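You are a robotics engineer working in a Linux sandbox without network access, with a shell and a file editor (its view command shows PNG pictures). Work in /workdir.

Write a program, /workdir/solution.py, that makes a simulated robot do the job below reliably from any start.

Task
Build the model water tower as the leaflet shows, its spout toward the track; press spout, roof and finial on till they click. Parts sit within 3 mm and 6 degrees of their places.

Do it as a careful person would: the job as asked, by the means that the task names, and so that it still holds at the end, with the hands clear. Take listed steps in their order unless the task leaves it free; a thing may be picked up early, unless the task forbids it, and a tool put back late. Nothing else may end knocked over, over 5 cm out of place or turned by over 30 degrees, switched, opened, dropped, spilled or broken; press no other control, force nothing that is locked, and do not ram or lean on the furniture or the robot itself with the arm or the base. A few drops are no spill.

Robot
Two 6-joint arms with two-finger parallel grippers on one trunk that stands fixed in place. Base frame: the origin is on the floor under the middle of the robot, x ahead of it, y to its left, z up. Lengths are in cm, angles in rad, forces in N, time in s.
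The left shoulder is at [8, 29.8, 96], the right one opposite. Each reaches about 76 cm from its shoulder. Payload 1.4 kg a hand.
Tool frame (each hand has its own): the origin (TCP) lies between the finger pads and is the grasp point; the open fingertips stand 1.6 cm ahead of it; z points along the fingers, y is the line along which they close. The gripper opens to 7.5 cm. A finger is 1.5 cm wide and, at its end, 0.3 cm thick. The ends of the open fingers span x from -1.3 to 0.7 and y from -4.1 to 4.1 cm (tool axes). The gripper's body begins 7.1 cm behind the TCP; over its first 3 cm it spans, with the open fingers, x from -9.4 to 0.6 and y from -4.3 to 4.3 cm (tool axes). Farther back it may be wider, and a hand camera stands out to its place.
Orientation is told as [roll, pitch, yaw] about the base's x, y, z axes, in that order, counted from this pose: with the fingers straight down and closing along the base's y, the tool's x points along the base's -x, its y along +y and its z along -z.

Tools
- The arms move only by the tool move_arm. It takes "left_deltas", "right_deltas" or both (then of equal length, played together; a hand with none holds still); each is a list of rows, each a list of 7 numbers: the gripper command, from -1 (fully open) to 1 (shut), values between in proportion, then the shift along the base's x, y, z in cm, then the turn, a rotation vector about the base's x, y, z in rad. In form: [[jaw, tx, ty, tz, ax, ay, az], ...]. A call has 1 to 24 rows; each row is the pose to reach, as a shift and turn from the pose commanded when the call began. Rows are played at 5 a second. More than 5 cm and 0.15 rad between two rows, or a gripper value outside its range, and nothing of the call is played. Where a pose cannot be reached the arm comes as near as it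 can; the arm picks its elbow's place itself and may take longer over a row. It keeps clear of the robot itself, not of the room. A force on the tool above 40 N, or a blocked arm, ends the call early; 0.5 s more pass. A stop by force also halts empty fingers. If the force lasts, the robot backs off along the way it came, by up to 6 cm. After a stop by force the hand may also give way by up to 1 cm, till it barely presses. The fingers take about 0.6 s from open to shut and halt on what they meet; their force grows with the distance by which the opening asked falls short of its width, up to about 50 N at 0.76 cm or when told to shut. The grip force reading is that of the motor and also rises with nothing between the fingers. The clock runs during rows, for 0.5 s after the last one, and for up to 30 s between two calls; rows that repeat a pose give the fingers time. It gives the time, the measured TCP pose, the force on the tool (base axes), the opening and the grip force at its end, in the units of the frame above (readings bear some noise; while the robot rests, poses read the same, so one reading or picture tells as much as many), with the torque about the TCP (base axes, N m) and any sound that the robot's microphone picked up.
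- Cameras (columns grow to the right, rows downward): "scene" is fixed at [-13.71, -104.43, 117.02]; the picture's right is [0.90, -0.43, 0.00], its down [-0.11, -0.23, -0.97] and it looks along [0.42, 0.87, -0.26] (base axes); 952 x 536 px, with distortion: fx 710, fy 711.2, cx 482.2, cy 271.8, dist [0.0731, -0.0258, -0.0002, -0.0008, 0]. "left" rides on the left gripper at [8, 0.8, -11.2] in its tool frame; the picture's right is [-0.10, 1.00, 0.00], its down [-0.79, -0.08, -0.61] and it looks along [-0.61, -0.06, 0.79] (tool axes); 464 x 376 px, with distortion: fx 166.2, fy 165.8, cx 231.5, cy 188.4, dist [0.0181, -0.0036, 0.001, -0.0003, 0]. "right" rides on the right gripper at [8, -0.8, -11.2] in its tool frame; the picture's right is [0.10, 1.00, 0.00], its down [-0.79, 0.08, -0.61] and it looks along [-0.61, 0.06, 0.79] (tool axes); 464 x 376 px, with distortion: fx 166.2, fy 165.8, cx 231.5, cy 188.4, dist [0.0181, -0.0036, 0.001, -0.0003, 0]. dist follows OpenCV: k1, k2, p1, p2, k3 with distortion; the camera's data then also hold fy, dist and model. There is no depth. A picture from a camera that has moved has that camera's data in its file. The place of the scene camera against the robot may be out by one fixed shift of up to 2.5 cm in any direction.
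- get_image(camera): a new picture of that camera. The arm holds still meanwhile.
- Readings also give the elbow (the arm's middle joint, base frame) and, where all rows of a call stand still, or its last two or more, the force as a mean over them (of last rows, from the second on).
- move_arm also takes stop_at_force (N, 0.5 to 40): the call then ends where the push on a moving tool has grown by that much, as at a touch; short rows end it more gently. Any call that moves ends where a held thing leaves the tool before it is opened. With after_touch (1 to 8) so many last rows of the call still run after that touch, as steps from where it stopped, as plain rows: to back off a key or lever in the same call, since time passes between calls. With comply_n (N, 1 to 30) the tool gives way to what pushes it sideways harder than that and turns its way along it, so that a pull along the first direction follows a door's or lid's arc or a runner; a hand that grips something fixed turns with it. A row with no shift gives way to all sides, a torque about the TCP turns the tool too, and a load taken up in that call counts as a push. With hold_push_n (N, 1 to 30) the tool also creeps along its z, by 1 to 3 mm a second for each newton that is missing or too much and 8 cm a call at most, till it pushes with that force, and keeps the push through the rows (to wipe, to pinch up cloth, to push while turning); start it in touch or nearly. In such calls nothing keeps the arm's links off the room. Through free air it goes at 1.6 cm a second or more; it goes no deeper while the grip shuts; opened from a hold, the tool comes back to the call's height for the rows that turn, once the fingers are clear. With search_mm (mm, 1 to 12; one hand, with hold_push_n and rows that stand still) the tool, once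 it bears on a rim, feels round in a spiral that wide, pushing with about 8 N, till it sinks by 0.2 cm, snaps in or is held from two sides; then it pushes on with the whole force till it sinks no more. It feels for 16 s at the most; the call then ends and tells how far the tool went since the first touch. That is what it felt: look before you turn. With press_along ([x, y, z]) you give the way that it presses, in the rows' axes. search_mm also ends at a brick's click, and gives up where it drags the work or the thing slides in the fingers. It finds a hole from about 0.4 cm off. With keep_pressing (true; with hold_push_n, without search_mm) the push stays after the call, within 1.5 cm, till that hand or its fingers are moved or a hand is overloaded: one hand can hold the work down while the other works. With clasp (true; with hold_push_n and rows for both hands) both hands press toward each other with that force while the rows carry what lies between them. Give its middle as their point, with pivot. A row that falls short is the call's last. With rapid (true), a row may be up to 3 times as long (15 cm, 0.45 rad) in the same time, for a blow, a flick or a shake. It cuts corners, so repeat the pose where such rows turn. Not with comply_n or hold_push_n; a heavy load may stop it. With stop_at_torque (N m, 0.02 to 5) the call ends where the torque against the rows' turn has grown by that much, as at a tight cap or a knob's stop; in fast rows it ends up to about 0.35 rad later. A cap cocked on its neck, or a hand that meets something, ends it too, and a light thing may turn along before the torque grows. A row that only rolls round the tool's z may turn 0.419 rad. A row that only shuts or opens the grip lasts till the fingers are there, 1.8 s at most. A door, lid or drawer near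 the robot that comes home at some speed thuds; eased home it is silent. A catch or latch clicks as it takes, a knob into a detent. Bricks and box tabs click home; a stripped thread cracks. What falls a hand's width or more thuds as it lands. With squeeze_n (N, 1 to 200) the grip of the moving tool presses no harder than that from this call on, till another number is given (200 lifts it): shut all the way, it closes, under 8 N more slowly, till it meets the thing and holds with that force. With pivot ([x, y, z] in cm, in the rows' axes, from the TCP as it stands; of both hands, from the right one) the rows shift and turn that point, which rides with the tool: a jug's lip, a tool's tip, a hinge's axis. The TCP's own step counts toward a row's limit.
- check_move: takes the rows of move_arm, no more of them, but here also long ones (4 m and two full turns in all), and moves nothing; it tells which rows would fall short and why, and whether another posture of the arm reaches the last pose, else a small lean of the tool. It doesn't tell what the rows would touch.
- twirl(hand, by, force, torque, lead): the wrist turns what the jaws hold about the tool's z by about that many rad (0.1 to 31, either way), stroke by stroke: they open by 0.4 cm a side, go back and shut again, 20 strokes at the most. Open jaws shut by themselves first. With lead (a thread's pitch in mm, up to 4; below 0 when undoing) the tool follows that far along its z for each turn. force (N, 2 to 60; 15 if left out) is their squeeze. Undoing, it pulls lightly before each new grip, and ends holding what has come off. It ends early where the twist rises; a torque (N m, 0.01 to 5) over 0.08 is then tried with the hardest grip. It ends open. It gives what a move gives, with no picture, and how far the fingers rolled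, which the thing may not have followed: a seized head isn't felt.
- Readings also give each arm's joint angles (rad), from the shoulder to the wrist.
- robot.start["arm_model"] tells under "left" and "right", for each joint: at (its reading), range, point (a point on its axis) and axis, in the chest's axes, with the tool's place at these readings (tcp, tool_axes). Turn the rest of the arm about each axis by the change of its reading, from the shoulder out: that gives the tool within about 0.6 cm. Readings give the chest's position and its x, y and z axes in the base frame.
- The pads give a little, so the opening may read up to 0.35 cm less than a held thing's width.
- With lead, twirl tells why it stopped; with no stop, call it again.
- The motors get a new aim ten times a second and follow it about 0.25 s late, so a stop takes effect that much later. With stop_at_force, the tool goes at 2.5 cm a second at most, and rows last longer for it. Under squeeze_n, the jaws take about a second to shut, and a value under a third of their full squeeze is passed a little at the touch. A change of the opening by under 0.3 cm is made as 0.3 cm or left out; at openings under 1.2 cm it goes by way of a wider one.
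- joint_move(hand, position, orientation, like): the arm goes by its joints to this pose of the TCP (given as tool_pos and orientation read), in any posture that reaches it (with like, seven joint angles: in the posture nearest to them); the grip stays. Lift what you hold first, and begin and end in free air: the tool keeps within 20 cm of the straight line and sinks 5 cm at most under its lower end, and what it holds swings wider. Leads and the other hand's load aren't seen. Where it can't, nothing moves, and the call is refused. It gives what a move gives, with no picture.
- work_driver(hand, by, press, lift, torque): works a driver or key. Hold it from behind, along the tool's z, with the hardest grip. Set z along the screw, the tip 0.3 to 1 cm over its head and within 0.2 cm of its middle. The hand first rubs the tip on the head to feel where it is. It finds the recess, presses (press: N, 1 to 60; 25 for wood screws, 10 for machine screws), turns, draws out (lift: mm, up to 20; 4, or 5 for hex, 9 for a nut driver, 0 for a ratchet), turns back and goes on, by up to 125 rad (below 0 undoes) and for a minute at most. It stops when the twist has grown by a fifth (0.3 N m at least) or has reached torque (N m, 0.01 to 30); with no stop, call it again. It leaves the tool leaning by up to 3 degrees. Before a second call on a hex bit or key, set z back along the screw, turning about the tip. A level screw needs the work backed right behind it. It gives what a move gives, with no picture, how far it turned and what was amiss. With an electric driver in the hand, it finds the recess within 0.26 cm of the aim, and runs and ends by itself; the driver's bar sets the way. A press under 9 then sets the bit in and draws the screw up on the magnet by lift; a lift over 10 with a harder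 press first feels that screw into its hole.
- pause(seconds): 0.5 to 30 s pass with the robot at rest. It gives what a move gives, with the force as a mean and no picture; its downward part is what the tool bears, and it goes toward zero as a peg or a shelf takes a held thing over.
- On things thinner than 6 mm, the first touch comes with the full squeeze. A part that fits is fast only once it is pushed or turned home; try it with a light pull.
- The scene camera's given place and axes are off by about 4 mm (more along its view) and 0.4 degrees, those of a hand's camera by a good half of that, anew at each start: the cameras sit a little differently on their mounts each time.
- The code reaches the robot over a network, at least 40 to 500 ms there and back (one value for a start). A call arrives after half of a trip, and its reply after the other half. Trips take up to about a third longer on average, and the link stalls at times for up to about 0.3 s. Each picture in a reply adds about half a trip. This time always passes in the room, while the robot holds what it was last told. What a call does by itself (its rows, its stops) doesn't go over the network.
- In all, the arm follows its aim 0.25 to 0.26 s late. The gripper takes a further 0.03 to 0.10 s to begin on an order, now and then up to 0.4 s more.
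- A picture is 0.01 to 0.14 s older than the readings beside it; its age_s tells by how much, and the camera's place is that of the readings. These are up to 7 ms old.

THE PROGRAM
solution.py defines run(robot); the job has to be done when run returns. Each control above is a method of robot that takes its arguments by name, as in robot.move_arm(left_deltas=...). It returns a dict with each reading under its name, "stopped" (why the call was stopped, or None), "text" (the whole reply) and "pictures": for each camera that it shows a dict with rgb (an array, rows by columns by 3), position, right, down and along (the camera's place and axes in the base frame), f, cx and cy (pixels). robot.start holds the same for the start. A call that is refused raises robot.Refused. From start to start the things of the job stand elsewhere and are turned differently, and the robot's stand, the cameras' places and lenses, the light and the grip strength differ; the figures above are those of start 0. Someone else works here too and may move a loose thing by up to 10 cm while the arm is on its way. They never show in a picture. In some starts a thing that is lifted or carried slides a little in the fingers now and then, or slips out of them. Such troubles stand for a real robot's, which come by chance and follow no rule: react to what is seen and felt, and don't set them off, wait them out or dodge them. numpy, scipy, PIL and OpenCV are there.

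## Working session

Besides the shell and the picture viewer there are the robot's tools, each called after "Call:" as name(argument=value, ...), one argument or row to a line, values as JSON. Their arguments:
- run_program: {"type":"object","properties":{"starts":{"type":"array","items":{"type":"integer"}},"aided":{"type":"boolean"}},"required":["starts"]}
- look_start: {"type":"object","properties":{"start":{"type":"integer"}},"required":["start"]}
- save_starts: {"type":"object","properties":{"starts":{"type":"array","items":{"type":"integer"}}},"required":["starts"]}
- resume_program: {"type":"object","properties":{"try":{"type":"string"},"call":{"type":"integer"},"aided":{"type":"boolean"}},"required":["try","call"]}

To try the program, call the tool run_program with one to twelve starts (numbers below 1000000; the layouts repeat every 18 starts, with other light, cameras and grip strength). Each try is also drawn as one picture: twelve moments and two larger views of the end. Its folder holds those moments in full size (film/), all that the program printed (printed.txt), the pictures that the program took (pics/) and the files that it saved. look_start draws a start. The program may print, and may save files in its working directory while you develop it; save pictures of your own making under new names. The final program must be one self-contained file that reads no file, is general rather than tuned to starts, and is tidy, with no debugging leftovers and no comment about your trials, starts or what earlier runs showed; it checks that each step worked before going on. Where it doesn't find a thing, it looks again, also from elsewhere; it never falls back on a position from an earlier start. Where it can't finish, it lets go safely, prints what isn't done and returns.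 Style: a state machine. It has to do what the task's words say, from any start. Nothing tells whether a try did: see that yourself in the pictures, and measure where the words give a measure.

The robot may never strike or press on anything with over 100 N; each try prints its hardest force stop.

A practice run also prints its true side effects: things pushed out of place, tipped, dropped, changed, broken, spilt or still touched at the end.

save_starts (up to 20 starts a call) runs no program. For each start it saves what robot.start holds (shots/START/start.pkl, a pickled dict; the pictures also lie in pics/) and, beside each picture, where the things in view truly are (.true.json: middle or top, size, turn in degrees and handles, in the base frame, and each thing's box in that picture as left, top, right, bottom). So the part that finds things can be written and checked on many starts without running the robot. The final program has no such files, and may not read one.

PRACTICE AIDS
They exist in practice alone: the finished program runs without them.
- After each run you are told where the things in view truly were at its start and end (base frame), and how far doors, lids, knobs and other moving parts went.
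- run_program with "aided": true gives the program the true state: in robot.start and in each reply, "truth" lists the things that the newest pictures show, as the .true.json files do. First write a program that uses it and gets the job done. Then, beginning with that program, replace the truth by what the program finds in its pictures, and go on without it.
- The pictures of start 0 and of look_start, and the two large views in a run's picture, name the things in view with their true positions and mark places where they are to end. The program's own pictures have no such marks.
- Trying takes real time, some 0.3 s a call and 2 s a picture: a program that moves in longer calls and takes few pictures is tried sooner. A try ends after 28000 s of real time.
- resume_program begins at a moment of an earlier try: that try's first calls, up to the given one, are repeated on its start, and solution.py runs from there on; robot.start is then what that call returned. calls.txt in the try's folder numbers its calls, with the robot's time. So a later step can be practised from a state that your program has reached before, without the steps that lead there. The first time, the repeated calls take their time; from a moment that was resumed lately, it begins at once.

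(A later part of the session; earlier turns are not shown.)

```bash
cd /workdir && cat src/f_move.py src/g_grasp.py
```

```text
from e_world import *
import copy
import itertools
from scipy.sparse.csgraph import dijkstra
from scipy.spatial.distance import cdist

# ----------------------------------------------------------------------------
# Keeping clear, and getting from one pose to another
# ----------------------------------------------------------------------------
ROBOT_PLATE = Shape(9).box((-20, 18.5), 84, (74, 85.5), BLACK, 0).done()
JOINT_SWEEP = np.array([40, 35, 30, 22, 18, 10])
LINK_RADII = np.array([4.4] * 6 + [4.2] * 6 + [3.8, 3.6, 4.1, 3.5])


def link_spheres(points, axes, T, wrist_in_tool):
    """The middles of spheres that cover the upper arm, the forearm and the wrist."""
    shoulder, elbow, pitch = points[1:4]
    crook = elbow + 4.5 * np.cross(unit(pitch - elbow), axes[1])
    wrist = apply(T, wrist_in_tool)
    return np.vstack([np.linspace(shoulder, elbow, 6), np.linspace(crook, pitch, 6), wrist, (wrist + pitch) / 2,
                      wrist - 5.6 * axes[4], (wrist + pitch) / 2 - 4 * axes[4]])


class Room:
    """What one arm has to keep clear of. With partner, that includes the other arm where it now stands."""

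    def __init__(self, world, arm, but=(), partner=True):
        other = world.other(arm)
        self.arm, self.wall, self.floor = arm, world.wall, TABLE_Z
        self.things = [(ROBOT_PLATE, np.eye(4))] + [(b.shape, b.pose) for b in world.known(but)
                                                    if not b.holder or (partner and b.holder is other)]
        self.spheres = np.zeros((0, 3))
        if partner:
            self.add_arm(other, other.q, other.width)

    def add_arm(self, other, q, width):
        points, axes, T = other.chain(q)
        self.spheres = np.vstack([self.spheres, link_spheres(points, axes, T, other.kin.wrist_in_tool)])
        self.things.append((hand_shape(round(width, 1), True), T))

    def clearance(self, q, width, load=None):
        """The least distance of the arm at the joint readings q from anything; load is a part and its grip."""
        joints, axes, T = self.arm.chain(q)
        links = link_spheres(joints, axes, T, self.arm.kin.wrist_in_tool)
        local, radii = HAND_POINTS + np.outer(HAND_SIDES * width / 2, Y), HAND_RADII
        if load:
            local = np.vstack([local, apply(load[1], load[0].skin[::2])])
            radii = np.pad(radii, (0, len(local) - len(radii)), constant_values=0.1)
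        hand = apply(T, local)
        points, radii = np.vstack([hand, links[3:]]), np.r_[radii, LINK_RADII[3:]]
        least = min((points[:, 2] - radii).min() - self.floor, self.wall - (points[:, 1] + radii).max())
        low, high = points.min(0) - 7, points.max(0) + 7
        for shape, place in self.things:
            middle = apply(place, shape.centre)
            if (middle + shape.radius > low).all() and (middle - shape.radius < high).all():
                least = min(least, (shape.distance(place, points) - radii).min())
        least = min(least, (cdist(hand[::3], links[:10]) - LINK_RADII[:10]).min() + 1)
        if len(self.spheres):
            apart = cdist(points, self.spheres).reshape(len(points), -1, len(LINK_RADII)) - LINK_RADII
            least = min(least, (apart.min((1, 2)) - radii).min() - 0.5)
        return float(least)

    def path(self, start, goal, width, load, rng):
        """Joint readings from start to goal, between which straight runs of the joints keep clear; else None.
        The harder the way is to find, the less room it has to leave."""
        arm, ends, nodes = self.arm, np.array([start, goal]), [start, goal]
        tools = [arm.chain(q)[2] for q in ends]
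        room = lru_cache(maxsize=None)(lambda q: self.clearance(np.array(q), width, load))
        least = np.array([min(0.6 * room(tuple(q)), room(tuple(q)) - 0.1) for q in ends])

        def free(q):
            away = np.linalg.norm((ends - q) * JOINT_SWEEP, axis=1)
            return room(tuple(q)) >= min(margin, (least + 0.055 * margin * away).min())

        def open_way(a, b):
            n = math.ceil(norm((b - a) * JOINT_SWEEP) / min(margin, 1.5)) + 1
            return all(free(q) for q in np.linspace(a, b, n + 1)[1:-1][rng.permutation(n - 1)])

        for effort, margin in ((0, 2.2), (20, 2.2), (60, 2.2), (60, 1.4), (150, 0.9)):
            vias = [shifted(backed(T, back), up * Z) for T in tools if not effort
                    for up, back in ((4, 0), (0, 4), (0, 9), (9, 0), (6, 6), (16, 0), (14, 8))]
            for i in range(effort):
                midway = arm.chain(start + (goal - start) * rng.uniform(-0.1, 1.1, 6))[2]
                for T, far in ((midway, 1), (backed(tools[i % 2], 2), rng.uniform(0.1, 1))):
                    vias.append(nudged(T, far * rng.normal([-2, 0, 10, 0, 0, 0], [6, 6, 6, 0.3, 0.3, 0.4])))
            nodes += [q for q in (arm.joints(T, 0.02) for T in vias) if q is not None and free(q)]
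            cost = (cdist(nodes * JOINT_SWEEP, nodes * JOINT_SWEEP) + 6) ** (1.0 if effort < 50 else 1.3)
            for _ in range(300):
                before, route = dijkstra(cost, indices=0, return_predecessors=True)[1], [1]
                if before[1] < 0:
                    break
                while route[0]:
                    route.insert(0, before[route[0]])
                blocked = next(((i, j) for i, j in zip(route, route[1:]) if not open_way(nodes[i], nodes[j])), None)
                if blocked is None:
                    return [nodes[i] for i in route]
                cost[blocked] = cost[blocked[::-1]] = 0


def backed(T, distance):
    return shifted(T, -distance * T[:3, 2])


def eased(at_share, fastest, n=1):
    """At least n poses along at_share(0..1), slow at both ends and with no step too long for a row."""
    while True:
        s = np.arange(n + 1) / n
        poses = [at_share(share) for share in 0.3 * s + 0.7 * s * s * (3 - 2 * s)]
        steps = np.array([gap(a, b) for a, b in zip(poses, poses[1:])])
        over = max(np.linalg.norm(steps[:, :3], axis=1).max() / fastest, np.linalg.norm(steps[:, 3:], axis=1).max() / 0.135)
        if over <= 1:
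            return poses[1:]
        n = max(n + 1, int(n * over * 0.9))


class Mover(World):
    """The world with the moves that go through free air."""

    def __init__(self, robot):
        super().__init__(robot)
        self.wall, self.snapped = max(47.0, self.arms[0].tool[1, 3] + 8), False

    def send(self, arm, poses, **options):
        reply = arm.play(poses, **options)
        self.moved(arm)
        self.snapped |= "snap" in reply["text"]
        if arm.load and (arm.width < arm.load_width - 0.4 or arm.width < 0.04):
            body = arm.load
            self.let_go(body)
            body.T = body.T if body.base else None
            raise Missing(body)
        if reply["stopped"]:
            raise Trouble("the %s arm was stopped: %s" % (arm.name, reply["stopped"]))

    def command(self, arm, T):
        """The pose that the motors should read for the tool to be truly at T."""
        q = arm.joints(T, -0.02)
        if q is None:
            raise Trouble("the %s arm cannot reach there" % arm.name)
        return arm.kin.forward(q)

    def straight(self, arm, T, fastest=1.0):
        start, goal = arm.sent, self.command(arm, T)
        self.send(arm, eased(lambda s: between(start, goal, s), fastest))

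    def set_jaws(self, arm, opening, **options):
        arm.opening = min(opening, OPEN)
        self.send(arm, [arm.sent] * 3, **options)

    def load_of(self, arm):
        return (arm.load.part, arm.load.T) if arm.load else None

    def travel(self, arm, T, opening=None):
        """Takes the tool to T along a clear way; the other arm steps aside if it must."""
        goal, load, other = arm.joints(T, -0.02), self.load_of(arm), self.other(arm)
        if goal is None:
            raise Trouble("the %s arm cannot reach there" % arm.name)
        width = max(arm.width, opening or 0)
        for last in (False, True):
            room = Room(self, arm)
            hemmed = room.clearance(goal, width, load) < min(1.0, Room(self, arm, partner=False).clearance(goal, width, load) - 0.01)
            route = None if hemmed and not last else room.path(arm.q, goal, width, load, self.rng)
            if route is not None or last or other.load:
                break
            self.park(other)
        if route is None:
            raise Trouble("no clear way for the %s arm" % arm.name)
        for a, b in zip(route, route[1:]):
            if b is route[-1] and opening is not None:
                arm.opening = min(opening, OPEN)
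            rows = 1 + int(np.abs(b - a).max() / 0.14)
            self.send(arm, eased(lambda s: arm.kin.forward(a + (b - a) * s), 3.0 if load else 4.0, rows))
        miss = gap(arm.read, arm.sent)
        if norm(miss[:3]) > 1.5 or norm(miss[3:]) > 0.06:
            arm.sent = arm.read
            raise Trouble("the %s arm fell short" % arm.name)

    def park(self, arm):
        T = pose(HAND_DOWN, [29, 31 * arm.side, 100])
        if norm(gap(arm.tool, T)) > 2:
            self.travel(arm, T)

    def hold_up(self, arm):
        """Takes the held body to the nearest place with free air all around it."""
        room, load = Room(self, arm, partner=False), self.load_of(arm)
        for shift in sorted(itertools.product((0, -9), (0, -11, 11), (3, 8, 14)), key=norm):
            q = arm.joints(shifted(arm.tool, shift), 0.1)
            if q is not None and room.clearance(q, arm.width, load) > 4:
                return self.travel(arm, shifted(arm.tool, shift))
        self.park(arm)

    def approach(self, arm, T, bodies, opening=None):
        """On a long way to T, halts short of it to see that the bodies have not been moved meanwhile."""
        halt = shifted(backed(T, 5), 3 * Z)
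        q, width = arm.joints(halt, 0.03), max(arm.width, opening or 0)
        far = norm(arm.tool[:3, 3] - T[:3, 3]) > 6
        if far and q is not None and Room(self, arm).clearance(q, width, self.load_of(arm)) > 1.5:
            self.travel(arm, halt, opening)
            self.expect([arm], bodies)

    def expect(self, arms, bodies):
        views = self.look(arms, bodies)
        for body in bodies:
            if absent(views, body):
                raise Trouble("the %s has slid in the fingers" % body.name) if body.holder else Missing(body)
        return views

    # -- where to look from
    def promise(self, arm, camera, body, anchors, point):
        """The information that the arm's camera is likely to give, from the pose camera, on a nudge of the body
        about point: against the anchors, if there are any."""
        view, other = copy.copy(arm.lens), self.other(arm)
        view.T = camera
        hands = [(hand_shape(round(other.width, 1), True), other.tool, 0.3),
                 (hand_shape(round(arm.width, 1) if arm.load else OPEN), camera @ inv(arm.mount), 0.12)]
        infos = [Edges(view, each.shape, each.pose, self.scene([each]), hands).promise(each.pose, point)
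                 + 0.01 * np.eye(6) for each in [body] + anchors]
        return np.linalg.inv(np.linalg.inv(infos[0]) + np.linalg.inv(sum(infos[1:]))) if anchors else infos[0]

    def viewpoint(self, room, body, anchors, point, cameras, rises):
        """A tool pose, clear in the room, whose view from one of these rises above the level best adds to
        what the cameras (pairs of arm and pose) tell of the body near point."""
        arm, options, axis = room.arm, [], body.pose[:3, 2]
        known = np.linalg.inv(spread(0.3, 0.1)) + sum(self.promise(*each, body, anchors, point) for each in cameras)
        known[3:, 3:] += 1e4 * body.part.round * np.outer(axis, axis)
        weights = np.array([1, 1, 0.5, 2, 2, 2])
        for azimuth, rise in itertools.product(np.arange(16) * np.pi / 8, rises):
            ray, info = rot(Z * azimuth) @ rot(Y * rise) @ X, None
            turns = [rot(ray * roll) @ turn_onto([0, -0.42, 1], ray) for roll in np.arange(8) * np.pi / 4]
            for reach in (16, 20, 25, 32):
                tools = np.array([pose(R, point - ray * reach) for R in turns]) @ inv(arm.mount)
                tools = tools[arm.slack(tools) > 0.1]
                if len(tools) and info is None:
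                    info = self.promise(arm, pose(turns[0], point - ray * 20), body, anchors, point)
                for T in tools:
                    doubt = weights @ np.linalg.inv(known + info * (20 / reach) ** 3).diagonal()
                    options.append((math.log(doubt) + 0.003 * norm((arm.joints(T) - arm.q) * JOINT_SWEEP), T))
        options.sort(key=lambda option: option[0])
        return next((T for _, T in options if room.clearance(arm.joints(T), OPEN) > 2.0), None)

    def close_view(self, body, views, rises, focus=(), anchors=(), floor=TABLE_Z):
        """The view that adds most to these views of the body, by the nearest free hand, which keeps above floor."""
        cameras = [(view.arm, view.T) for view in views]
        for arm in sorted(self.arms, key=lambda arm: norm(body.centre - arm.foot[:3, 3])):
            room = Room(self, arm, partner=bool(self.other(arm).load))
            room.floor = floor
            T = None if arm.load else self.viewpoint(room, body, list(anchors), body.centre, cameras, rises)
            if T is not None:
                self.travel(arm, T, OPEN)
                return self.look([arm], focus)[0]
        raise Trouble("no hand can get a close look at the %s" % body.name)

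    def overview(self, shaken):
        """Views of the whole table from above; with shaken, from somewhat other places."""
        views = []
        for arm, (outer, inner) in zip(self.arms, ((32, 10), (-30, -8))):
            self.park(self.other(arm))
            for x, y, lean in ((35, outer, 0), (47, outer, 0.35), (47, inner, 0.35), (35, inner, 0)):
                yaw = 0.6 * math.atan2(y - arm.foot[1, 3], x - arm.foot[0, 3])
                T = pose(rot(Z * yaw) @ rot(-Y * lean) @ HAND_DOWN, [x, y, 90])
                T = nudged(T, shaken * self.rng.uniform([-5, -7, 0, -0.2, -0.1, -0.5], [1, 7, 3, 0.2, 0.1, 0.5]))
                room, load = Room(self, arm), self.load_of(arm)
                for place in (shifted(T, up * Z) for up in (0, 3, 6, 9, 12)):
                    q = arm.joints(place, 0.03)
                    if q is not None and room.clearance(q, OPEN, load) > 2.5:
                        self.travel(arm, place, None if load else OPEN)
                        views.append(self.photograph(arm))
                        break
        return views
from f_move import *
from scipy import ndimage

# ----------------------------------------------------------------------------
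# Which hand takes a part how, and where it must be set down on the way to change the grip
# ----------------------------------------------------------------------------
STAND_OFF = 3.5
LIFT = 2.5 * Z
HAND_CORNERS = hand_shape(3.0, True).vertices


@lru_cache(maxsize=None)
def grips_of(part):
    """All ways to hold a part: the tool's pose in the part's frame, the width there, and a cost."""
    found = []
    for point, axis, width, cost in part.pinches:
        mirrored = len(part.twins) > 1 and not point[0] and not axis[2]
        for closing in [axis] if mirrored else [axis, -axis]:
            for lean in np.radians([0] if part.round and axis[2] else np.arange(-180, 180, 6)):
                fingers = rot(closing * lean) @ (X if axis[2] else -Z)
                for depth, extra in ((0.6, 0.0), (1.2, 0.6), (1.45, 4.0 if part.round else 1.8)):
                    T = pose(tool_axes(closing, fingers), point - depth * fingers)
                    if hand_shape(width + 0.3).distance(T, part.skin).min() > 0.04:
                        found.append((T, width, cost + extra))
    return found


def press_grips(part):
    """The grips that are steep enough to bear down on a fitted part. The spout stands on the platform's overhang,
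    which would tip: it is pinched home instead, with one finger on its top and the other under the deck's edge."""
    if part is not SPOUT:
        return [(T, width, cost + 6 * (1 + T[2, 2])) for T, width, cost in grips_of(part) if T[2, 2] < -0.65]
    found, top, edge = [], np.array([0, 0.57, 3.0]), np.array([0, -0.7, -0.93])
    for tilt, swing, sense in itertools.product((0.32, 0.45, 0.58, 0.71), np.radians(np.arange(-84, 85, 6)), (1, -1)):
        axis, ahead = rot(-tilt * X) @ Z, rot(-tilt * X) @ Y
        R = tool_axes(sense * axis, rot(swing * axis) @ ahead)
        span = (top - edge) @ R
        across = 0.05 - max(span[0], 0)
        on_finger = [across, -span[1] / 2, min(0.8, 1.6 + 1.2 * across)]
        found.append((pose(R, edge + 0.1 * Z - R @ on_finger), abs(span[1]), 12 * (tilt - 0.32) ** 2 + 0.5 * swing ** 2))
    return found


class Ground:
    """The height of the table, with the things of a scene on it, between two corners."""

    def __init__(self, scene, low, high):
        self.low, grid = np.array(low), np.mgrid[low[0]:high[0]:0.5, low[1]:high[1]:0.5].transpose(1, 2, 0)
        self.points = np.dstack([grid, np.full(grid.shape[:2], TABLE_Z)])
        eye = self.points.mean((0, 1)) + 5000 * Z
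        rays = unit(self.points.reshape(-1, 3) - eye)
        for shape, T in scene:
            top = eye[2] + rays[:, 2] * shape.cast(T, eye, rays)[0]
            self.points[..., 2] = np.maximum(self.points[..., 2], top.reshape(grid.shape[:2]))

    def lift(self, part, poses):
        """How far the part must be raised from each pose to lie on the ground."""
        points = part.skin[::len(part.skin) // 60 + 1] @ poses[:, :3, :3].transpose(0, 2, 1) + poses[:, None, :3, 3]
        under = lookup(self.points[..., 2].T, (points[..., :2] - self.low) / 0.5, cv2.INTER_NEAREST)
        return np.percentile(under - points[..., 2], 97, axis=1)


class Spot:
    """A pose T at which a part is taken or left; entry is the shift by which it comes and goes.

    cost[arm, grip, twin] starts as a hopeful guess and is made exact, where needed, by verify.
    """

    def __init__(self, plan, T, entry=LIFT, toll=0.0):
        self.plan, self.T, self.entry, self.toll = plan, T, entry, toll
        self.tools = tools = T @ plan.twins[None] @ plan.grips[:, None]
        backed, raised = tools.copy(), tools.copy()
        backed[..., :3, 3] -= STAND_OFF * tools[..., :3, 2]
        raised[..., :3, 3] += entry
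        lean = np.arccos(np.clip(-tools[..., 2, 2], -1, 1))
        above = lean < 1.7
        above[above] = (tools[above][:, 2, :3] @ HAND_CORNERS.T).min(-1) + tools[above][:, 2, 3] > TABLE_Z + 0.1
        self.cost, least = np.full((2,) + lean.shape, np.inf), np.full(lean.shape, 0.05)
        if plan.body.holder:
            least[0] = 0
        for cost, arm in zip(self.cost, plan.arms):
            slack = arm.slack(np.stack([tools[above], backed[above], raised[above]])).min(0)
            strain = 0.6 * lean[above] ** 2 + np.interp(slack, [0, 0.13, 0.3], [2.8, 0.85, 0])
            cost[above] = np.where(slack > least[above], strain, np.inf)
            for hold in plan.failed:
                if hold.arm is arm and norm(hold.tool[:3, 3] - T[:3, 3]) < 15:
                    cost += 4 * np.exp(-((tools - hold.tool) ** 2 * [8, 8, 8, 0.1]).sum((-1, -2)))
        self.openings = {}

    def verify(self, index):
        """Checks the hand against the part and what stands around, and picks how far it opens there."""
        plan, T = self.plan, self.tools[index[1:]]
        arm, room, grip, width = plan.arms[index[0]], plan.rooms[index[0]], plan.grips[index[1]], plan.widths[index[1]]
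        cost, self.openings[index] = np.inf, None
        for margin in (0.85, 0.5, 0.3):
            opening = min(width + 2 * margin, OPEN)
            clear = min(hand_shape(round(opening, 2)).distance(backed(grip, back), plan.body.part.skin).min() + 0.1
                        for back in (0, 1, 2))
            for P, w in ((T, opening), (backed(T, STAND_OFF / 2), opening), (backed(T, STAND_OFF), opening),
                         (shifted(T, self.entry), width if self.entry.any() else opening)):
                if clear > 0.08:
                    clear = min(clear, room.clearance(arm.joints(P, -1), w))
            extra = 2.5 * max(0.7 - clear, 0) + (0.85 - margin) ** 2 + 2 * (clear < 0.2)
            if clear > 0.08 and extra < cost:
                cost, self.openings[index] = extra, opening
            if clear < -1 or clear > margin - 0.2:
                break
        self.cost[index] += cost


class Hold:
    """One hand's grip on a part at a spot. The part lies there at spot.T @ twin, the tool at that @ grip."""

    def __init__(self, spot, index):
        plan = spot.plan
        self.spot, self.arm, self.twin = spot, plan.arms[index[0]], plan.twins[index[2]]
        self.grip, self.width = plan.grips[index[1]], plan.widths[index[1]]
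        self.tool, self.opening = spot.tools[index[1:]], spot.openings[index]


class Plan:
    """The search for the holds (take, leave, take, leave, ...) that bring a body from where it lies or is held
    to another pose. It shuns those like the failed ones."""

    def __init__(self, world, body, failed, grips, lift=LIFT):
        self.world, self.body, self.arms, self.failed = world, body, world.arms, failed
        self.rooms = [Room(world, arm, [body], partner=False) for arm in world.arms]
        present = [(inv(body.T), body.holder.width, 0.0)] if body.holder else []
        self.grips, self.widths, self.costs = (np.array(column) for column in zip(*present + grips))
        self.twins = np.array(body.part.twins)
        self.source = Spot(self, body.pose, lift)
        if body.holder:
            index = (world.arms.index(body.holder), 0, 0)
            self.source.cost[:] = np.inf
            self.source.cost[index], self.source.openings[index] = 0.0, None

    def to_seat(self, seat, entry):
        target = Spot(self, seat, entry)
        holds, cost = self.route([], 1, target)
        if cost > 6:
            stations = self.stations()
            for legs in (2, 3, 4):
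                if cost > 5 * legs - 4:
                    holds, cost = min((holds, cost), self.route(stations, legs, target), key=lambda way: way[1])
        self.cost = cost  #DBG
        return holds

    def to_station(self):
        """The holds that bring the body to any free place; at worst it is left there turned as it is."""
        start, turn = self.source.cost.min(-1), pose(self.source.T[:3, :3])
        spots = sorted(self.stations(), key=lambda spot: spot.toll + (start + spot.cost.min(-1)).min())[:40]
        points = apply(turn, self.body.shape.vertices)
        under = np.append(points.mean(0)[:2], points[:, 2].min())
        spots += [Spot(self, shifted(turn, place - under + up * Z)) for up in (0, 1) for place in self.places()]
        return next(filter(None, (self.route([], 1, spot)[0] for spot in spots)), None)

    def in_place(self):
        return self.route([], 1, self.source)[0]

    def places(self):
        """Level places on the table or a rack with the most room around them, far apart."""
        racks = [self.world.trestle_rack.centre[1], self.world.tank_rack.centre[1]]
        points = Ground(self.world.scene([self.body]), (20, min(racks) - 14), (70, max(racks) + 14)).points
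        grid, height = points[..., :2], points[..., 2]
        offsets = np.hypot(*np.mgrid[-24:25, -24:25]) / 2
        under = offsets < self.body.shape.radius + 0.6
        level = ndimage.maximum_filter(height, footprint=under) - ndimage.minimum_filter(height, footprint=under) < 0.25
        crowd = ndimage.grey_dilation(height, structure=-0.3 * offsets) - height
        cost = np.where(level & (height < TABLE_Z + 2.3), crowd + 0.06 * np.abs(grid[..., 0] - 38), np.inf)
        cost[(grid[..., 0] < 27) | (grid[..., 0] > 56) | (np.abs(grid[..., 1] - np.mean(racks)) > np.ptp(racks) / 2 + 8)] = np.inf
        cost += 0.025 * np.abs(grid[..., 1]) + 1.0 * (height > TABLE_Z + 1.2)
        found = []
        while len(found) < 4 and cost.min() < np.inf:
            best = np.unravel_index(cost.argmin(), cost.shape)
            found.append(np.append(grid[best], height[best]))
            cost[np.linalg.norm(grid - grid[best], axis=-1) < 11] = np.inf
        return found

    def stations(self):
        part, spots = self.body.part, []
        for place in self.places():
            for rest, margin in part.rests:
                upright = abs(rest[2, 2]) > 0.99
                toll = 3 + 0.25 / margin + (part.round and not upright) * part.shape.radius
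                for yaw in np.arange(0, 2 * np.pi / (len(part.twins) if upright else 1) - 0.01, np.pi / 6):
                    spots.append(Spot(self, at(*place, yaw) @ rest, toll=toll))
        return spots

    def route(self, stations, legs, target):
        """The cheapest holds for so many carries, and their cost."""
        spots = [self.source] + stations + [target]
        best = np.array([spot.cost.min(-1).ravel() for spot in spots])
        tolls, grip_cost = np.array([spot.toll for spot in stations]), np.tile(self.costs, 2)
        regrip_cost = grip_cost.copy()
        if self.body.holder:
            regrip_cost[::len(self.grips)] = np.inf
        for _ in range(2500 if stations or legs == 1 else 0):
            held, trail = best[0] + grip_cost, []
            for _ in range(legs - 1):
                arriving = held + best[1:-1]
                leaving = (arriving.min(1) + tolls)[:, None] + best[1:-1] + regrip_cost
                held = leaving.min(0)
                trail.append((arriving.argmin(1), leaving.argmin(0)))
            node = int((held + best[-1]).argmin())
            total = held[node] + best[-1, node]
            if total == np.inf:
                break
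            steps = [(len(spots) - 1, node)]
            for came_by, came_from in trail[::-1]:
                station = came_from[node]
                steps += [(station + 1, node), (station + 1, came_by[station])]
                node = came_by[station]
            holds = []
            for i, node in [(0, node)] + steps[::-1]:
                index = divmod(int(node), len(self.grips))
                index += (int(spots[i].cost[index].argmin()),)
                if index not in spots[i].openings:
                    spots[i].verify(index)
                    best[i, node] = spots[i].cost[index[:2]].min()
                    break
                holds.append(Hold(spots[i], index))
            else:
                return holds, total
        return None, np.inf
```

```bash
cd /workdir && cat src/e_world.py
```

```text
from d_parts import *
from contextlib import contextmanager


class Trouble(Exception):
    """A step did not go as planned; the state machine decides what comes next."""


class Outdated(Trouble):
    """Things lie a little otherwise than the plan assumed."""


class Missing(Trouble):
    """A body is not where it was."""

    def __init__(self, body):
        super().__init__("the %s is not where it was" % body.name)
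        self.body = body


# ----------------------------------------------------------------------------
# An arm: its readings, its commands, and where it truly is
# ----------------------------------------------------------------------------
OFFSETS, BASE, PLAY, MOUNT = (slice(i, i + 6) for i in range(0, 24, 6))
JOINT_PLAY = np.array([0.0022, 0.0015, 0.0015, 0.002, 0.003, 0.003])


class Arm:
    """The readings come from the motors. error holds the estimate of what lies between them and the truth:
    joint offsets, a nudge of the arm's foot, the joints' play since the last move, and a nudge of the camera."""

    def __init__(self, robot, name, first):
        start = robot.start
        self.robot, self.name, self.slot = robot, name, np.arange(first, first + 24)
        self.side = 1 if name == "left" else -1
        chest = pose(np.array(start["chest axes"]).T, start["chest position"])
        self.kin = Kinematics(start["arm_model"][name], chest)
        self.foot = pose(None, self.kin.points[0])
        self.error = np.zeros(24)
        self.load, self.load_width, self.opening = None, 0.0, OPEN
        self.sent = pose(from_rpy(start[name + "_orientation"]), start[name + "_tool_pos"])
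        self.lens = View(start["pictures"][name])
        self.mount = inv(self.sent) @ self.lens.T
        self.take(start)
        self.rested = self.q

    def take(self, reply):
        reading = {key[len(self.name) + 1:]: value for key, value in reply.items() if key.startswith(self.name)}
        self.width, self.force = reading["grip_width"], np.array(reading["force"])
        self.q = np.array(reading["joint angles"])[REAL_JOINTS]
        self.reads(pose(from_rpy(reading["orientation"]), reading["tool_pos"]))

    def reads(self, T):
        q = self.kin.inverse(T)
        self.read, self.q = T, self.q if np.isnan(q).any() else q
        self.refresh()

    def refresh(self):
        self.base = nudged(self.foot, self.error[BASE]) @ inv(self.foot)
        self.tool = self.chain(self.q + self.error[PLAY])[2]
        self.camera = self.tool @ nudged(self.mount, self.error[MOUNT])

    def chain(self, q):
        """The true places of the joints' points and axes and of the tool when the joints read q."""
        points, axes, T = self.kin.chain(q + self.error[OFFSETS])
        return apply(self.base, points), axes @ self.base[:3, :3].T, self.base @ T

    def joints(self, T, slack=0.0):
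        """What the joints must read for the tool to be truly at T; None where that leaves less slack."""
        q = self.kin.inverse(inv(self.base) @ T) - self.error[OFFSETS]
        return q if self.kin.slack(q) >= slack else None

    def slack(self, T):
        return self.kin.slack(self.kin.inverse(inv(self.base) @ T) - self.error[OFFSETS])

    def rates(self, point):
        """How the errors nudge a frame at point that rides on the tool."""
        points, axes, _ = self.chain(self.q)
        joints = np.vstack([np.cross(axes, point - points).T, axes.T])
        return np.hstack([joints, carry(point - self.foot[:3, 3]), joints, np.zeros((6, 6))])

    def play(self, poses, **options):
        """Sends poses (as the motors should read them) as rows; gives the last reply."""
        jaw = float(np.clip(1 - 2 * self.opening / OPEN, -1, 1))
        for i in range(0, len(poses), 24):
            rows = [[jaw] + gap(self.sent, T).tolist() for T in poses[i:i + 24]]
            reply = self.robot.move_arm(**{self.name + "_deltas": rows}, **options)
            self.take(reply)
            self.sent = poses[i:i + 24][-1]
            if reply["stopped"] or "hold_push_n" in options:
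                self.sent = self.read
                break
        return reply

    def photograph(self):
        picture = self.robot.get_image(camera=self.name)["pictures"][self.name]
        view = View(picture)
        self.reads(view.T @ inv(self.mount))
        view.arm, view.T = self, self.camera
        return view


# ----------------------------------------------------------------------------
# The world: one Kalman filter over both arms' errors and all bodies' poses
# ----------------------------------------------------------------------------
SLID = spread([0.3, 0.3, 0.01], [0.001, 0.001, 0.04])
BUMPED = spread([0.5, 0.5, 0.2], [0.08, 0.08, 0.12])
SLIPPED = spread([0.25, 0.03, 0.25], [0.012, 0.08, 0.012])
ROCKED = spread([0.2, 0.2, 0.12], 0.04)


class Body:
    """One thing. T is its pose in the room, or in the tool's frame while an arm holds it; None until it is found.
    base is the body that it is plugged into, and with which it moves; decoys are places where it was sought in vain."""

    def __init__(self, part, first):
        self.part, self.shape, self.name = part, part.shape, part.name
        self.slot = np.arange(first, first + 6)
        self.T, self.holder, self.base, self.decoys = None, None, None, []

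    @property
    def pose(self):
        return self.holder.tool @ self.T if self.holder else self.T

    @property
    def centre(self):
        return apply(self.pose, self.shape.centre)

    @property
    def leeway(self):
        """How it may have moved, if it is not seen where it was."""
        return SLIPPED if self.holder else ROCKED if self.base else BUMPED if self.part.pinches else SLID


class World:
    gains = []  #DBG
    def __init__(self, robot):
        self.rng = np.random.default_rng(0)
        self.arms = [Arm(robot, "left", 0), Arm(robot, "right", 24)]
        kit = [FOOTING, TRESTLE_RACK, TANK_RACK, LEAFLET, CASING, BENT, BENT, PLATFORM, SPOUT, TANK, ROOF, FINIAL,
               LADDER]
        self.bodies = [Body(part, 48 + 6 * i) for i, part in enumerate(kit)]
        self.footing, self.trestle_rack, self.tank_rack, self.leaflet = self.bodies[:4]
        self.landmarks, self.parts = self.bodies[:3], self.bodies[4:]
        self.bents, self.platform = self.bodies[5:7], self.bodies[7]
        self.cov = np.zeros((48 + 6 * len(kit),) * 2)
        for arm in self.arms:
            sigma = np.r_[0.015, 0.015, 0.02, 0.05, 0.04, 0.04, [1.2] * 3, [0.003] * 3, JOINT_PLAY,
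                          [0.22] * 3, [0.003] * 3]
            self.cov[arm.slot, arm.slot] = sigma ** 2
            self.correct(self.tool_rates(arm, arm.tool[:3, 3]), np.diag([2.5] * 3 + [0] * 3), np.zeros(6))

    def other(self, arm):
        return self.arms[arm is self.arms[0]]

    def known(self, but=()):
        return [body for body in self.bodies if body.T is not None and body not in but]

    # -- the filter
    def tool_rates(self, arm, point):
        H = np.zeros((6, len(self.cov)))
        H[:, arm.slot] = arm.rates(point)
        return H

    def camera_rates(self, arm, point):
        H = self.tool_rates(arm, point)
        H[:, arm.slot[MOUNT]] = carry(point - arm.camera[:3, 3]) @ turned(arm.tool[:3, :3])
        return H

    def body_rates(self, body, point):
        H = self.tool_rates(body.holder, point) if body.holder else np.zeros((6, len(self.cov)))
        H[:, body.slot] = carry(point - body.pose[:3, 3]) @ turned(body.holder.tool[:3, :3] if body.holder else np.eye(3))
        return H

    def correct(self, H, info, pull):
        """Takes in evidence whose cost is 0.5 z' info z - pull' z, where z is H times the state's correction."""
        PH = self.cov @ H.T
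        gain = PH @ np.linalg.inv(np.eye(6) + info @ H @ PH)
        change = gain @ pull
        self.cov -= gain @ info @ PH.T
        self.cov = (self.cov + self.cov.T) / 2
        for arm in self.arms:
            arm.error += change[arm.slot]
            arm.refresh()
        for body in self.known():
            body.T = nudged(body.T, change[body.slot])

    def snapshot(self):
        return self.cov.copy(), [arm.error.copy() for arm in self.arms], [(body.T, body.base) for body in self.bodies]

    def restore(self, snapshot):
        self.cov = snapshot[0].copy()
        for arm, error in zip(self.arms, snapshot[1]):
            arm.error = error.copy()
            arm.refresh()
        for body, state in zip(self.bodies, snapshot[2]):
            body.T, body.base = state

    def rewrite(self, slot, H, noise):
        """The errors in slot become H times the state, plus noise."""
        rows = H @ self.cov
        corner = rows @ H.T + noise
        self.cov[slot, :], self.cov[:, slot] = rows, rows.T
        self.cov[np.ix_(slot, slot)] = corner

    def reseat(self, arm):
        """The joints sit anew in their play."""
        arm.error[PLAY] = 0
        arm.refresh()
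        self.rewrite(arm.slot[PLAY], np.zeros((6, len(self.cov))), np.diag(JOINT_PLAY) ** 2)

    def moved(self, arm):
        """With a move the joints' offsets drift, the more the farther it goes, and what is held may creep."""
        self.reseat(arm)
        self.cov[arm.slot[OFFSETS], arm.slot[OFFSETS]] += 0.0003 ** 2 + JOINT_PLAY ** 2 * norm(arm.q - arm.rested)
        arm.rested = arm.q
        if arm.load:
            self.loosen(arm.load, SLIPPED / 200)

    def stack(self, body):
        """The body with all that is plugged into it."""
        return [body] + [rider for other in self.known() if other.base is body and not other.holder
                         for rider in self.stack(other)]

    def loosen(self, body, cov):
        """The body's stack may have moved by a nudge with this spread (about its middle, in its parent's axes)."""
        about = apply(body.T, body.shape.centre)
        G = np.zeros((len(self.cov), 6))
        for rider in self.stack(body):
            G[rider.slot] = carry(rider.T[:3, 3] - about)
            if rider.part.round:
                G[rider.slot[3:]] -= np.outer(rider.T[:3, 2], rider.T[:3, 2]) @ G[rider.slot[3:]]
        self.cov += G @ cov @ G.T

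    def sway(self, by):
        """The bents may have rocked in their slots, which shifts the platform with all on it by so much."""
        across, along = self.footing.T[:3, :2].T
        G = np.zeros(len(self.cov))
        for bent in self.bents if self.platform.base and not self.platform.holder else []:
            G[bent.slot[3:]] = -across / BENT_HEIGHT
            for rider in self.stack(self.platform):
                G[rider.slot[:3]] = along
        self.cov += by ** 2 * np.outer(G, G)

    @property
    def lean(self):
        """How far the platform has been shifted that way."""
        return apply(inv(self.footing.T), self.platform.pose[:3, 3])[1] if self.platform.base else 0.0

    def put(self, body, T, cov, holder=None):
        """Starts the body's estimate afresh."""
        if body.holder:
            body.holder.load = None
        body.T, body.holder, body.base = T, holder, None
        if holder:
            holder.load, holder.load_width = body, holder.width
        self.rewrite(body.slot, np.zeros((6, len(self.cov))), 0)
        self.loosen(body, cov)

    def let_go(self, body):
        self.rewrite(body.slot, self.body_rates(body, body.pose[:3, 3]), 0)
        body.T, body.holder.load, body.holder = body.pose, None, None

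    def tie(self, body, base, T, cov):
        """Takes in that the body lies at the pose T within the spread cov, as seen from base (None: the room)."""
        point = body.pose[:3, 3]
        H = self.body_rates(body, point) - (self.body_rates(base, point) if base else 0)
        info = np.linalg.inv(cov)
        self.correct(H, info, info @ gap(body.pose, T))

    def reframe(self, body, change):
        """Moves the body's frame by a change that leaves its shape where it is."""
        H = np.zeros((6, len(self.cov)))
        H[:, body.slot] = carry((body.T @ change - body.T)[:3, 3])
        self.rewrite(body.slot, H, 0)
        body.T = body.T @ change

    # -- pictures
    def hands(self, viewer):
        """The grippers as things that hide others: shape, pose, and how much to allow around them."""
        return [(hand_shape(round(arm.width, 1), arm is not viewer), arm.tool, 0.12 if arm is viewer else 0.3)
                for arm in self.arms]

    def postures(self):
        return {arm: (arm.q, arm.width) for arm in self.arms}

    def photograph(self, arm):
        view = arm.photograph()
        view.postures, view.fits = self.postures(), {}
        return view

    @contextmanager
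    def supposing(self, postures):
        """For a while, reckons with the arms at these joint readings and openings."""
        def assume(wanted):
            for arm, (q, width) in wanted.items():
                if norm(q - arm.q) > 0.002:
                    arm.q, arm.width = q, width
                    self.reseat(arm)

        present = self.postures()
        assume(postures)
        try:
            yield
        finally:
            assume(present)

    @contextmanager
    def recalling(self, view):
        """For a while, reckons with the arms as they stood when the view was taken."""
        with self.supposing(view.postures):
            view.T = view.arm.camera
            yield

    def scene(self, but=()):
        return [(body.shape, body.pose) for body in self.known(but)]

    def outline(self, view, body):
        return Edges(view, body.shape, body.pose, self.scene([body]), self.hands(view.arm))

    def absorb(self, view, H, fit, prior):
        """Takes in a fit, less sharp than it claims: beside the edges' bias,
        the filter is only nearly linear while the joints' offsets are still in doubt."""
        doubt = self.cov.diagonal()[view.arm.slot[OFFSETS]].sum()
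        soften = np.linalg.inv(np.eye(6) + fit.info @ fit.edges.bias(fit.T, fit.T[:3, 3], 2 * doubt))
        self.correct(H, soften @ fit.info, soften @ (fit.pull + fit.info @ gap(prior, fit.T)))

    def measure_fingers(self, view):
        arm = view.arm
        H = self.tool_rates(arm, arm.tool[:3, 3]) - self.camera_rates(arm, arm.tool[:3, 3])
        view.T = arm.camera
        fit = Fit(view, hand_shape(arm.width), arm.tool, H @ self.cov @ H.T, [], [], self.rng)
        if fit.match > 0.7:
            self.absorb(view, H, fit, arm.tool)

    def sighting(self, view, body, point):
        """How the errors nudge the body about point as the view's camera sees it, and that nudge's covariance."""
        H = self.body_rates(body, point) - self.camera_rates(view.arm, point)
        pixel = norm(body.centre - view.T[:3, 3]) / view.focal[0]
        return H, H @ self.cov @ H.T + spread(0.25 * pixel, 0.25 * pixel / body.shape.radius)

    def measure(self, view, body, hint=None):
        """Fits the body to the view, and takes the fit in if it is good."""
        with self.recalling(view):
            T = body.pose
            H, cov = self.sighting(view, body, T[:3, 3])
            fit = Fit(view, body.shape, T, cov, self.scene([body]), self.hands(view.arm), self.rng, hint)
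            if fit.good:
                self.absorb(view, H, fit, T)
        return fit

    def follow(self, views, body):
        """Measures the body in the views. Where they agree poorly with it, searches all of them at once
        for a better pose within its leeway, and then farther out."""
        before = self.snapshot()
        fits = [self.measure(view, body) for view in views]
        for farther, content in ((1, 0.7), (3, 0.45)):
            count = sum(fit.count for fit in fits)
            if count < 8 or all(fit.count < 8 or (fit.match > content and fit.surprise < 8 * farther) for fit in fits):
                break
            kept, outlines = self.snapshot(), []
            self.restore(before)
            self.loosen(body, body.leeway * farther ** 2)
            for view in views:
                with self.recalling(view):
                    outlines.append(self.outline(view, body))
                    cov = self.sighting(view, body, body.pose[:3, 3])[1]
            hint = search_pose(outlines, body.pose, cov, self.rng), spread(0.04, 0.04 / body.shape.radius)
            moved = [self.measure(view, body, hint) for view in views]
            gain = sum(fit.worth for fit in moved) - sum(fit.worth for fit in fits)
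            self.gains.append((body.name, farther, round(gain, 1), round(count), round(overall(fits), 2), round(overall(moved), 2), round(norm(hint[0][:3, 3] - before[2][self.bodies.index(body)][0][:3, 3]), 2) if not body.holder else 0))  #DBG
            if overall(moved) > 0.5 and gain > (1.5 + 0.04 * count) * farther:
                fits = moved
                self.gains[-1] += ("TAKEN",)  #DBG
            else:
                self.restore(kept)
        for view, fit in zip(views, fits):
            view.fits[body] = fit

    def look(self, arms, focus=()):
        """Views by these arms' cameras, in which the nearest landmarks and the bodies in focus are followed."""
        views = [self.photograph(arm) for arm in arms]
        landmarks = sorted(self.landmarks, key=lambda body: norm(body.centre - arms[-1].tool[:3, 3]))
        self.gains = []  #DBG
        for body in dict.fromkeys(landmarks[:2] + list(focus)):
            self.follow(views, body)
        return views


def seen(views, body):
    return any(view.fits[body].good for view in views)


def absent(views, body):
    """Whether the body should be in plain sight in the views, and is not there."""
    fits = [view.fits[body] for view in views]
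    return sum(fit.count for fit in fits) > 10 and not seen(views, body) and overall(fits) < 0.32
```

```bash
cd /workdir && cat src/i_hands.py
```

```text
from h_find import *

# ----------------------------------------------------------------------------
# The leaflet's steps
# ----------------------------------------------------------------------------
MOST_PRESSES = 4


class Step:
    """One part goes onto others: its origin comes to lie at point (in their frames), turned as the footing is.

    mouth is how deep the joint is, side where the part comes from, click whether it is pressed on.
    body is the one that has been put there, checked whether it was seen to sit;
    failed are the holds that went wrong, watched the camera that saw it miss the joint.
    """

    def __init__(self, world, part, onto, point, mouth, side=0.0, click=False):
        self.part, self.point, self.mouth, self.side, self.click = part, np.array(point, float), mouth, side, click
        self.footing, self.bases = world.footing, [body for body in world.bodies if body.part is onto]
        self.base = self.bases[0] if len(self.bases) == 1 else self.footing
        self.anchors = list(dict.fromkeys(self.bases + [self.footing]))
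        self.body, self.checked, self.clicked, self.presses = None, False, False, 0
        self.failed, self.watched, self.spiral = [], [], itertools.cycle(range(1, 13))

    @property
    def to_press(self):
        return self.click and not self.clicked and self.presses < MOST_PRESSES

    @property
    def done(self):
        return bool(self.body) and self.checked and not self.to_press

    @property
    def seat(self):
        return pose(self.footing.T[:3, :3], np.mean([apply(base.T, self.point) for base in self.bases], 0))

    @property
    def entry(self):
        return self.footing.T[:3, :3] @ [0, self.side, self.mouth + 1.7]

    def offset(self, body):
        """The nudge from the seat to the body, the part's symmetries apart."""
        off = min((gap(self.seat, body.pose @ twin) for twin in self.part.twins), key=lambda off: norm(off[3:]))
        return off * [1, 1, 1, 1, 1, not self.part.round]

    def sits(self, body):
        off, proud = self.offset(body), 0.15 * (self.click and not self.clicked)
        return norm(off[:2]) < 0.3 and -0.3 < off[2] < 0.25 + proud and norm(off[3:]) < 0.1 + proud

    def aims(self):
        """Where to aim the part beside its seat (cm, cm, rad of yaw): straight, then on along a widening spiral."""
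        vertices = self.part.shape.vertices
        foot = np.linalg.norm(vertices[vertices[:, 2] < 0.1], axis=1).max()
        yield from (np.zeros(3), np.zeros(3))
        for i in itertools.islice(self.spiral, 6):
            yield np.r_[0.06 * math.sqrt(i) * rot(2.4 * i * Z)[:2, 0], 0.04 / foot * (i % 3 - 1)]


def leaflet_steps(world):
    return [Step(world, CASING, FOOTING, (0, 0, -0.8), 0.8),
            Step(world, BENT, FOOTING, (0, -2.1, -0.8), 0.8, side=-1.2),
            Step(world, BENT, FOOTING, (0, 2.1, -0.8), 0.8, side=1.2),
            Step(world, PLATFORM, BENT, (0, 0, BENT_HEIGHT), 0.62),
            Step(world, SPOUT, PLATFORM, (0, -3.9, 0.78), 0.87, click=True),
            Step(world, TANK, PLATFORM, (0, 0, 0.78), 0.72, side=0.6),
            Step(world, ROOF, TANK, (0, 0, 4.26), 0.7, click=True),
            Step(world, FINIAL, ROOF, (0, 0, 3.04), 0.46, click=True),
            Step(world, LADDER, FOOTING, (0, 3.7, -0.8), 0.8, side=1.2)]


# ----------------------------------------------------------------------------
# Taking a part, setting it down, fitting it and pressing it home
# ----------------------------------------------------------------------------
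JOINT_STIFFNESS = np.array([300, 355, 320, 15, 15, 12]) * 100.0  # N cm / rad
CLICK_FORCE = 30.0
OVERHANG = np.array([0, -2.5, 0])  # on the edge about which the platform tips under a load on the spout's peg
LOW_RISES = (0.3, 0.55, 0.85)


class Hands(Finder):
    def glide(self, arm, command, fastest):
        start = arm.sent
        self.send(arm, eased(lambda s: between(start, command, s), fastest) + [command])

    def steer(self, arm, T, fastest):
        """Moves the command by as much as the tool lacks of T."""
        self.glide(arm, nudged(arm.sent, gap(arm.tool, T)), fastest)

    def settle(self, arm, command):
        """Comes down to the command from a little above and from one side,
        which takes up the joints' play always the same way."""
        start, above = arm.sent, shifted(command, 0.25 * Z)
        aside = arm.kin.forward(arm.kin.inverse(above) + [0.007, 0, 0, 0, 0, 0])
        rows = [shifted(start, (above[2, 3] - start[2, 3]) * s * Z) for s in (0.5, 1) if start[2, 3] < above[2, 3] - 0.4]
        rows += eased(lambda s: between(rows[-1] if rows else start, aside, s), 0.8)
        self.send(arm, rows + [aside, above, shifted(command, 0.1 * Z), command, command])

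    def unload(self, arm):
        self.glide(arm, shifted(arm.sent, max(arm.read[2, 3] - arm.sent[2, 3], 0) * Z), 0.5)

    def withdraw(self, arm, opening, **options):
        self.set_jaws(arm, opening, **options)
        self.glide(arm, backed(arm.sent, STAND_OFF), 0.7)

    def keep_to(self, hold, tool):
        off = gap(hold.tool, tool)
        if norm(off[:3]) > 0.7 or norm(off[3:]) > 0.15:
            raise Outdated("the plan for the %s hand is out of date" % hold.arm.name)

    # -- taking and leaving
    def reach(self, body, hold):
        """Brings the open fingers to the hold, steering by the hand's pictures."""
        arm = hold.arm

        def goal():
            return body.pose @ hold.twin @ hold.grip

        def check():
            self.expect([arm], [body])
            self.keep_to(hold, goal())

        self.approach(arm, backed(goal(), STAND_OFF), [body], hold.opening)
        self.keep_to(hold, goal())
        self.travel(arm, backed(goal(), STAND_OFF), hold.opening)
        check()
        self.straight(arm, backed(goal(), 1.5))
        check()
        for _ in range(3):
            self.steer(arm, goal(), 0.6)
            check()
            print("  grasp error", gap(arm.tool, goal()))  #DBG
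            if norm(gap(arm.tool, goal())[:3]) < 0.12:
                break

    def grasp(self, body, hold):
        arm = hold.arm
        self.reach(body, hold)
        held, closing = inv(arm.tool) @ body.pose, (hold.twin @ hold.grip)[:3, 1]
        centred = pose(turn_onto(held[:3, :3] @ closing, Y)) @ held
        centred[1, 3] -= apply(centred @ hold.twin, hold.grip[:3, 3])[1]
        self.set_jaws(arm, 0, squeeze_n=15)
        self.set_jaws(arm, 0, squeeze_n=200)
        print("  shut", arm.width, hold.width, arm.force)  #DBG
        if not -0.4 < arm.width - hold.width < 0.2 or arm.width < 0.05:
            self.withdraw(arm, max(hold.opening, arm.width + 0.6))
            self.loosen(body, body.leeway)
            raise Trouble("the fingers did not shut on the %s as they should" % body.name)
        self.put(body, centred, spread([0.12, 0.05, 0.12], [0.02, 0.04, 0.02]), arm)

    def take(self, body, hold):
        self.grasp(body, hold)
        self.glide(hold.arm, shifted(hold.arm.sent, hold.spot.entry), 0.5)
        self.look([hold.arm], [body])

    def release(self, body, hold):
        self.unload(hold.arm)
        self.let_go(body)
        self.loosen(body, spread(0.08, 0.03))
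        self.withdraw(hold.arm, hold.opening)

    def set_down(self, body, hold):
        arm = hold.arm

        def tool(height):
            return shifted(hold.spot.T, height * Z) @ hold.twin @ inv(body.T)

        self.travel(arm, tool(2.5))
        self.look([arm], [body])
        self.keep_to(hold, tool(0))
        self.straight(arm, tool(0.6))
        self.look([arm], [body])
        self.settle(arm, nudged(arm.sent, gap(arm.tool, tool(0.25))))
        self.steer(arm, tool(-0.3), 0.15)
        print("  lowered", gap(arm.sent, arm.read)[:3], arm.force, gap(tool(0), arm.tool))  #DBG
        self.release(body, hold)

    # -- fitting
    def watch(self, arm, step, tools):
        """Brings the other arm's camera to where it best sees the held part over its seat,
        clear of this arm's tool poses to come."""
        other, joints = self.other(arm), [arm.joints(T, -1) for T in tools]
        room = Room(self, other)
        for q in joints:
            room.add_arm(arm, q, min(arm.width + 1.5, OPEN))
        with self.supposing({arm: (joints[0], arm.width)}):
            cameras = [(arm, arm.camera)] + step.watched
            T = self.viewpoint(room, arm.load, step.anchors, step.seat[:3, 3] + step.mouth * Z, cameras, LOW_RISES)
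        if T is None:
            self.park(other)
        else:
            self.travel(other, T, OPEN)

    def look_both(self, arm, bodies):
        return self.expect([self.other(arm), arm], bodies)

    def peck(self, arm, step, free):
        """Lowers the held part, which has so much free way to the joint's mouth; tells whether it went in."""
        hover, level = arm.sent, arm.read[2, 3]
        for over in (0.15, 0.4, 0.7):
            self.glide(arm, shifted(hover, -(free + over) * Z), 0.5)
            sunk = level - free - arm.read[2, 3]
            print("     over", over, "sunk %.2f" % sunk, arm.force)  #DBG
            if sunk > 0.3:
                self.glide(arm, shifted(hover, -(free + step.mouth + 0.3) * Z), 0.4)
                sunk = level - free - arm.read[2, 3]
                print("     home sunk %.2f" % sunk, arm.force)  #DBG
                return sunk > step.mouth - 0.25 - 0.1 * step.click
        return False

    def peck_lightly(self, arm, step, free):
        """The same over the platform's overhang, which gives way unfelt: there the pictures tell of a touch."""
        body, platform, hover, level = arm.load, self.platform, arm.sent, self.platform.T
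        tipping = carry(platform.centre - apply(level, OVERHANG)) @ np.r_[0, 0, 0, level[:3, 0]]
        for over in np.arange(0.05, step.mouth + 0.2, 0.12):
            self.glide(arm, shifted(hover, -(free + over) * Z), 0.2)
            self.loosen(platform, 0.06 ** 2 * np.outer(tipping, tipping))
            self.look_both(arm, [platform, body])
            tipped, sunk = gap(level, platform.T)[3:] @ tipping[3:], step.mouth - step.offset(body)[2]
            print("     over %.2f sunk %.2f tipped %.3f" % (over, sunk, tipped), arm.force)  #DBG
            if tipped > 0.05 or sunk > step.mouth - 0.25:
                break
        self.loosen(platform, (0.01 + tipped ** 2) * np.outer(tipping, tipping))
        self.tie(platform, None, level, spread(0.1, [0.01, 0.01, 0.03]))
        return sunk > 0.3

    def fit(self, body, hold, step):
        """Brings the held body over its seat and puts it in."""
        arm, both = hold.arm, step.bases + [body]

        def tool(shift, aim=np.zeros(3)):
            return nudged(step.seat, np.r_[shift + np.r_[aim[:2], 0], 0, 0, aim[2]]) @ hold.twin @ inv(body.T)

        def above(height, aim=np.zeros(3)):
            return tool((step.mouth + height) * Z, aim)

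        def check():
            self.look_both(arm, both)
            self.keep_to(hold, tool(0 * Z))
            if arm.read[2, 3] - arm.sent[2, 3] > 0.5:
                raise Trouble("the %s meets something above its seat" % body.name)

        self.sway(0.1)
        self.approach(arm, tool(step.entry), both)
        self.travel(arm, tool(step.entry))
        self.watch(arm, step, [above(0.3), backed(tool(0 * Z), STAND_OFF)])
        check()
        self.straight(arm, above(0.9))
        check()
        self.settle(arm, nudged(arm.sent, gap(arm.tool, above(0.45))))
        check()
        hover, last = nudged(arm.sent, gap(arm.tool, above(0.25))), np.zeros(3)
        for aim in step.aims():
            hover = nudged(hover, gap(above(0.25, last), above(0.25, aim)))
            for _ in range(5):
                self.settle(arm, hover)
                check()
                hover, last = nudged(hover, 0.6 * gap(arm.tool, above(0.25, aim))), aim
                print("  hover", aim, step.offset(body))  #DBG
                if norm(step.offset(body)[:2] - aim[:2]) < 0.08:
                    break
            peck = self.peck_lightly if step.part is SPOUT else self.peck
            went_in = peck(arm, step, step.offset(body)[2] - step.mouth)
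            self.loosen(body, spread(0.02, 0.006))
            self.loosen(self.footing, SLID / 100)
            self.sway(0.15)
            if went_in:
                return
            step.watched = [(self.other(arm), self.other(arm).camera)]
        self.straight(arm, above(1.5))
        raise Trouble("the %s does not go in" % body.name)

    def straighten(self, arm, step):
        """With the top of the tower in hand, moves it till the trestle stands upright."""
        self.unload(arm)
        for _ in range(3):
            self.look([self.other(arm), arm], [self.platform] + step.bases)
            print("  lean %.2f" % self.lean)  #DBG
            if abs(self.lean) < 0.15:
                break
            self.glide(arm, shifted(arm.sent, -self.lean * self.footing.T[:3, 1]), 0.15)
            self.sway(self.lean)

    # -- pressing
    def bear(self, arm, point):
        """Bears straight down at point, harder and harder, till a click is heard; then eases off.
        Each joint is commanded as far beyond its place as it gives under that force."""
        start = arm.read

        def command(force):
            q = arm.kin.inverse(shifted(start, min(arm.read[2, 3] - start[2, 3], 0) * Z))
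            points, axes, _ = arm.chain(q)
            return arm.kin.forward(q - force * np.cross(axes, point - points)[:, 2] / JOINT_STIFFNESS)

        for force in np.arange(4, CLICK_FORCE + 4, 4):
            self.glide(arm, command(force), 0.4)
            drift = gap(start, arm.read)
            print("     bear", arm.name, force, arm.force, drift)  #DBG
            if self.snapped or arm.force[2] > CLICK_FORCE or norm(drift[:2]) > 0.7 or drift[2] < -2:
                break
        self.glide(arm, command(0), 0.4)
        self.sway(0.2)

    def pinch_home(self, body, hold):
        """Shuts the fingers on the body and what it stands on, harder and harder, till a click is heard."""
        self.reach(body, hold)
        for squeeze in (12, 25, 45):
            if not self.snapped:
                self.set_jaws(hold.arm, 0, squeeze_n=squeeze)
                print("     pinch", squeeze, hold.arm.width, hold.arm.force)  #DBG
        self.withdraw(hold.arm, hold.opening, squeeze_n=200)
        self.sway(0.3)
```

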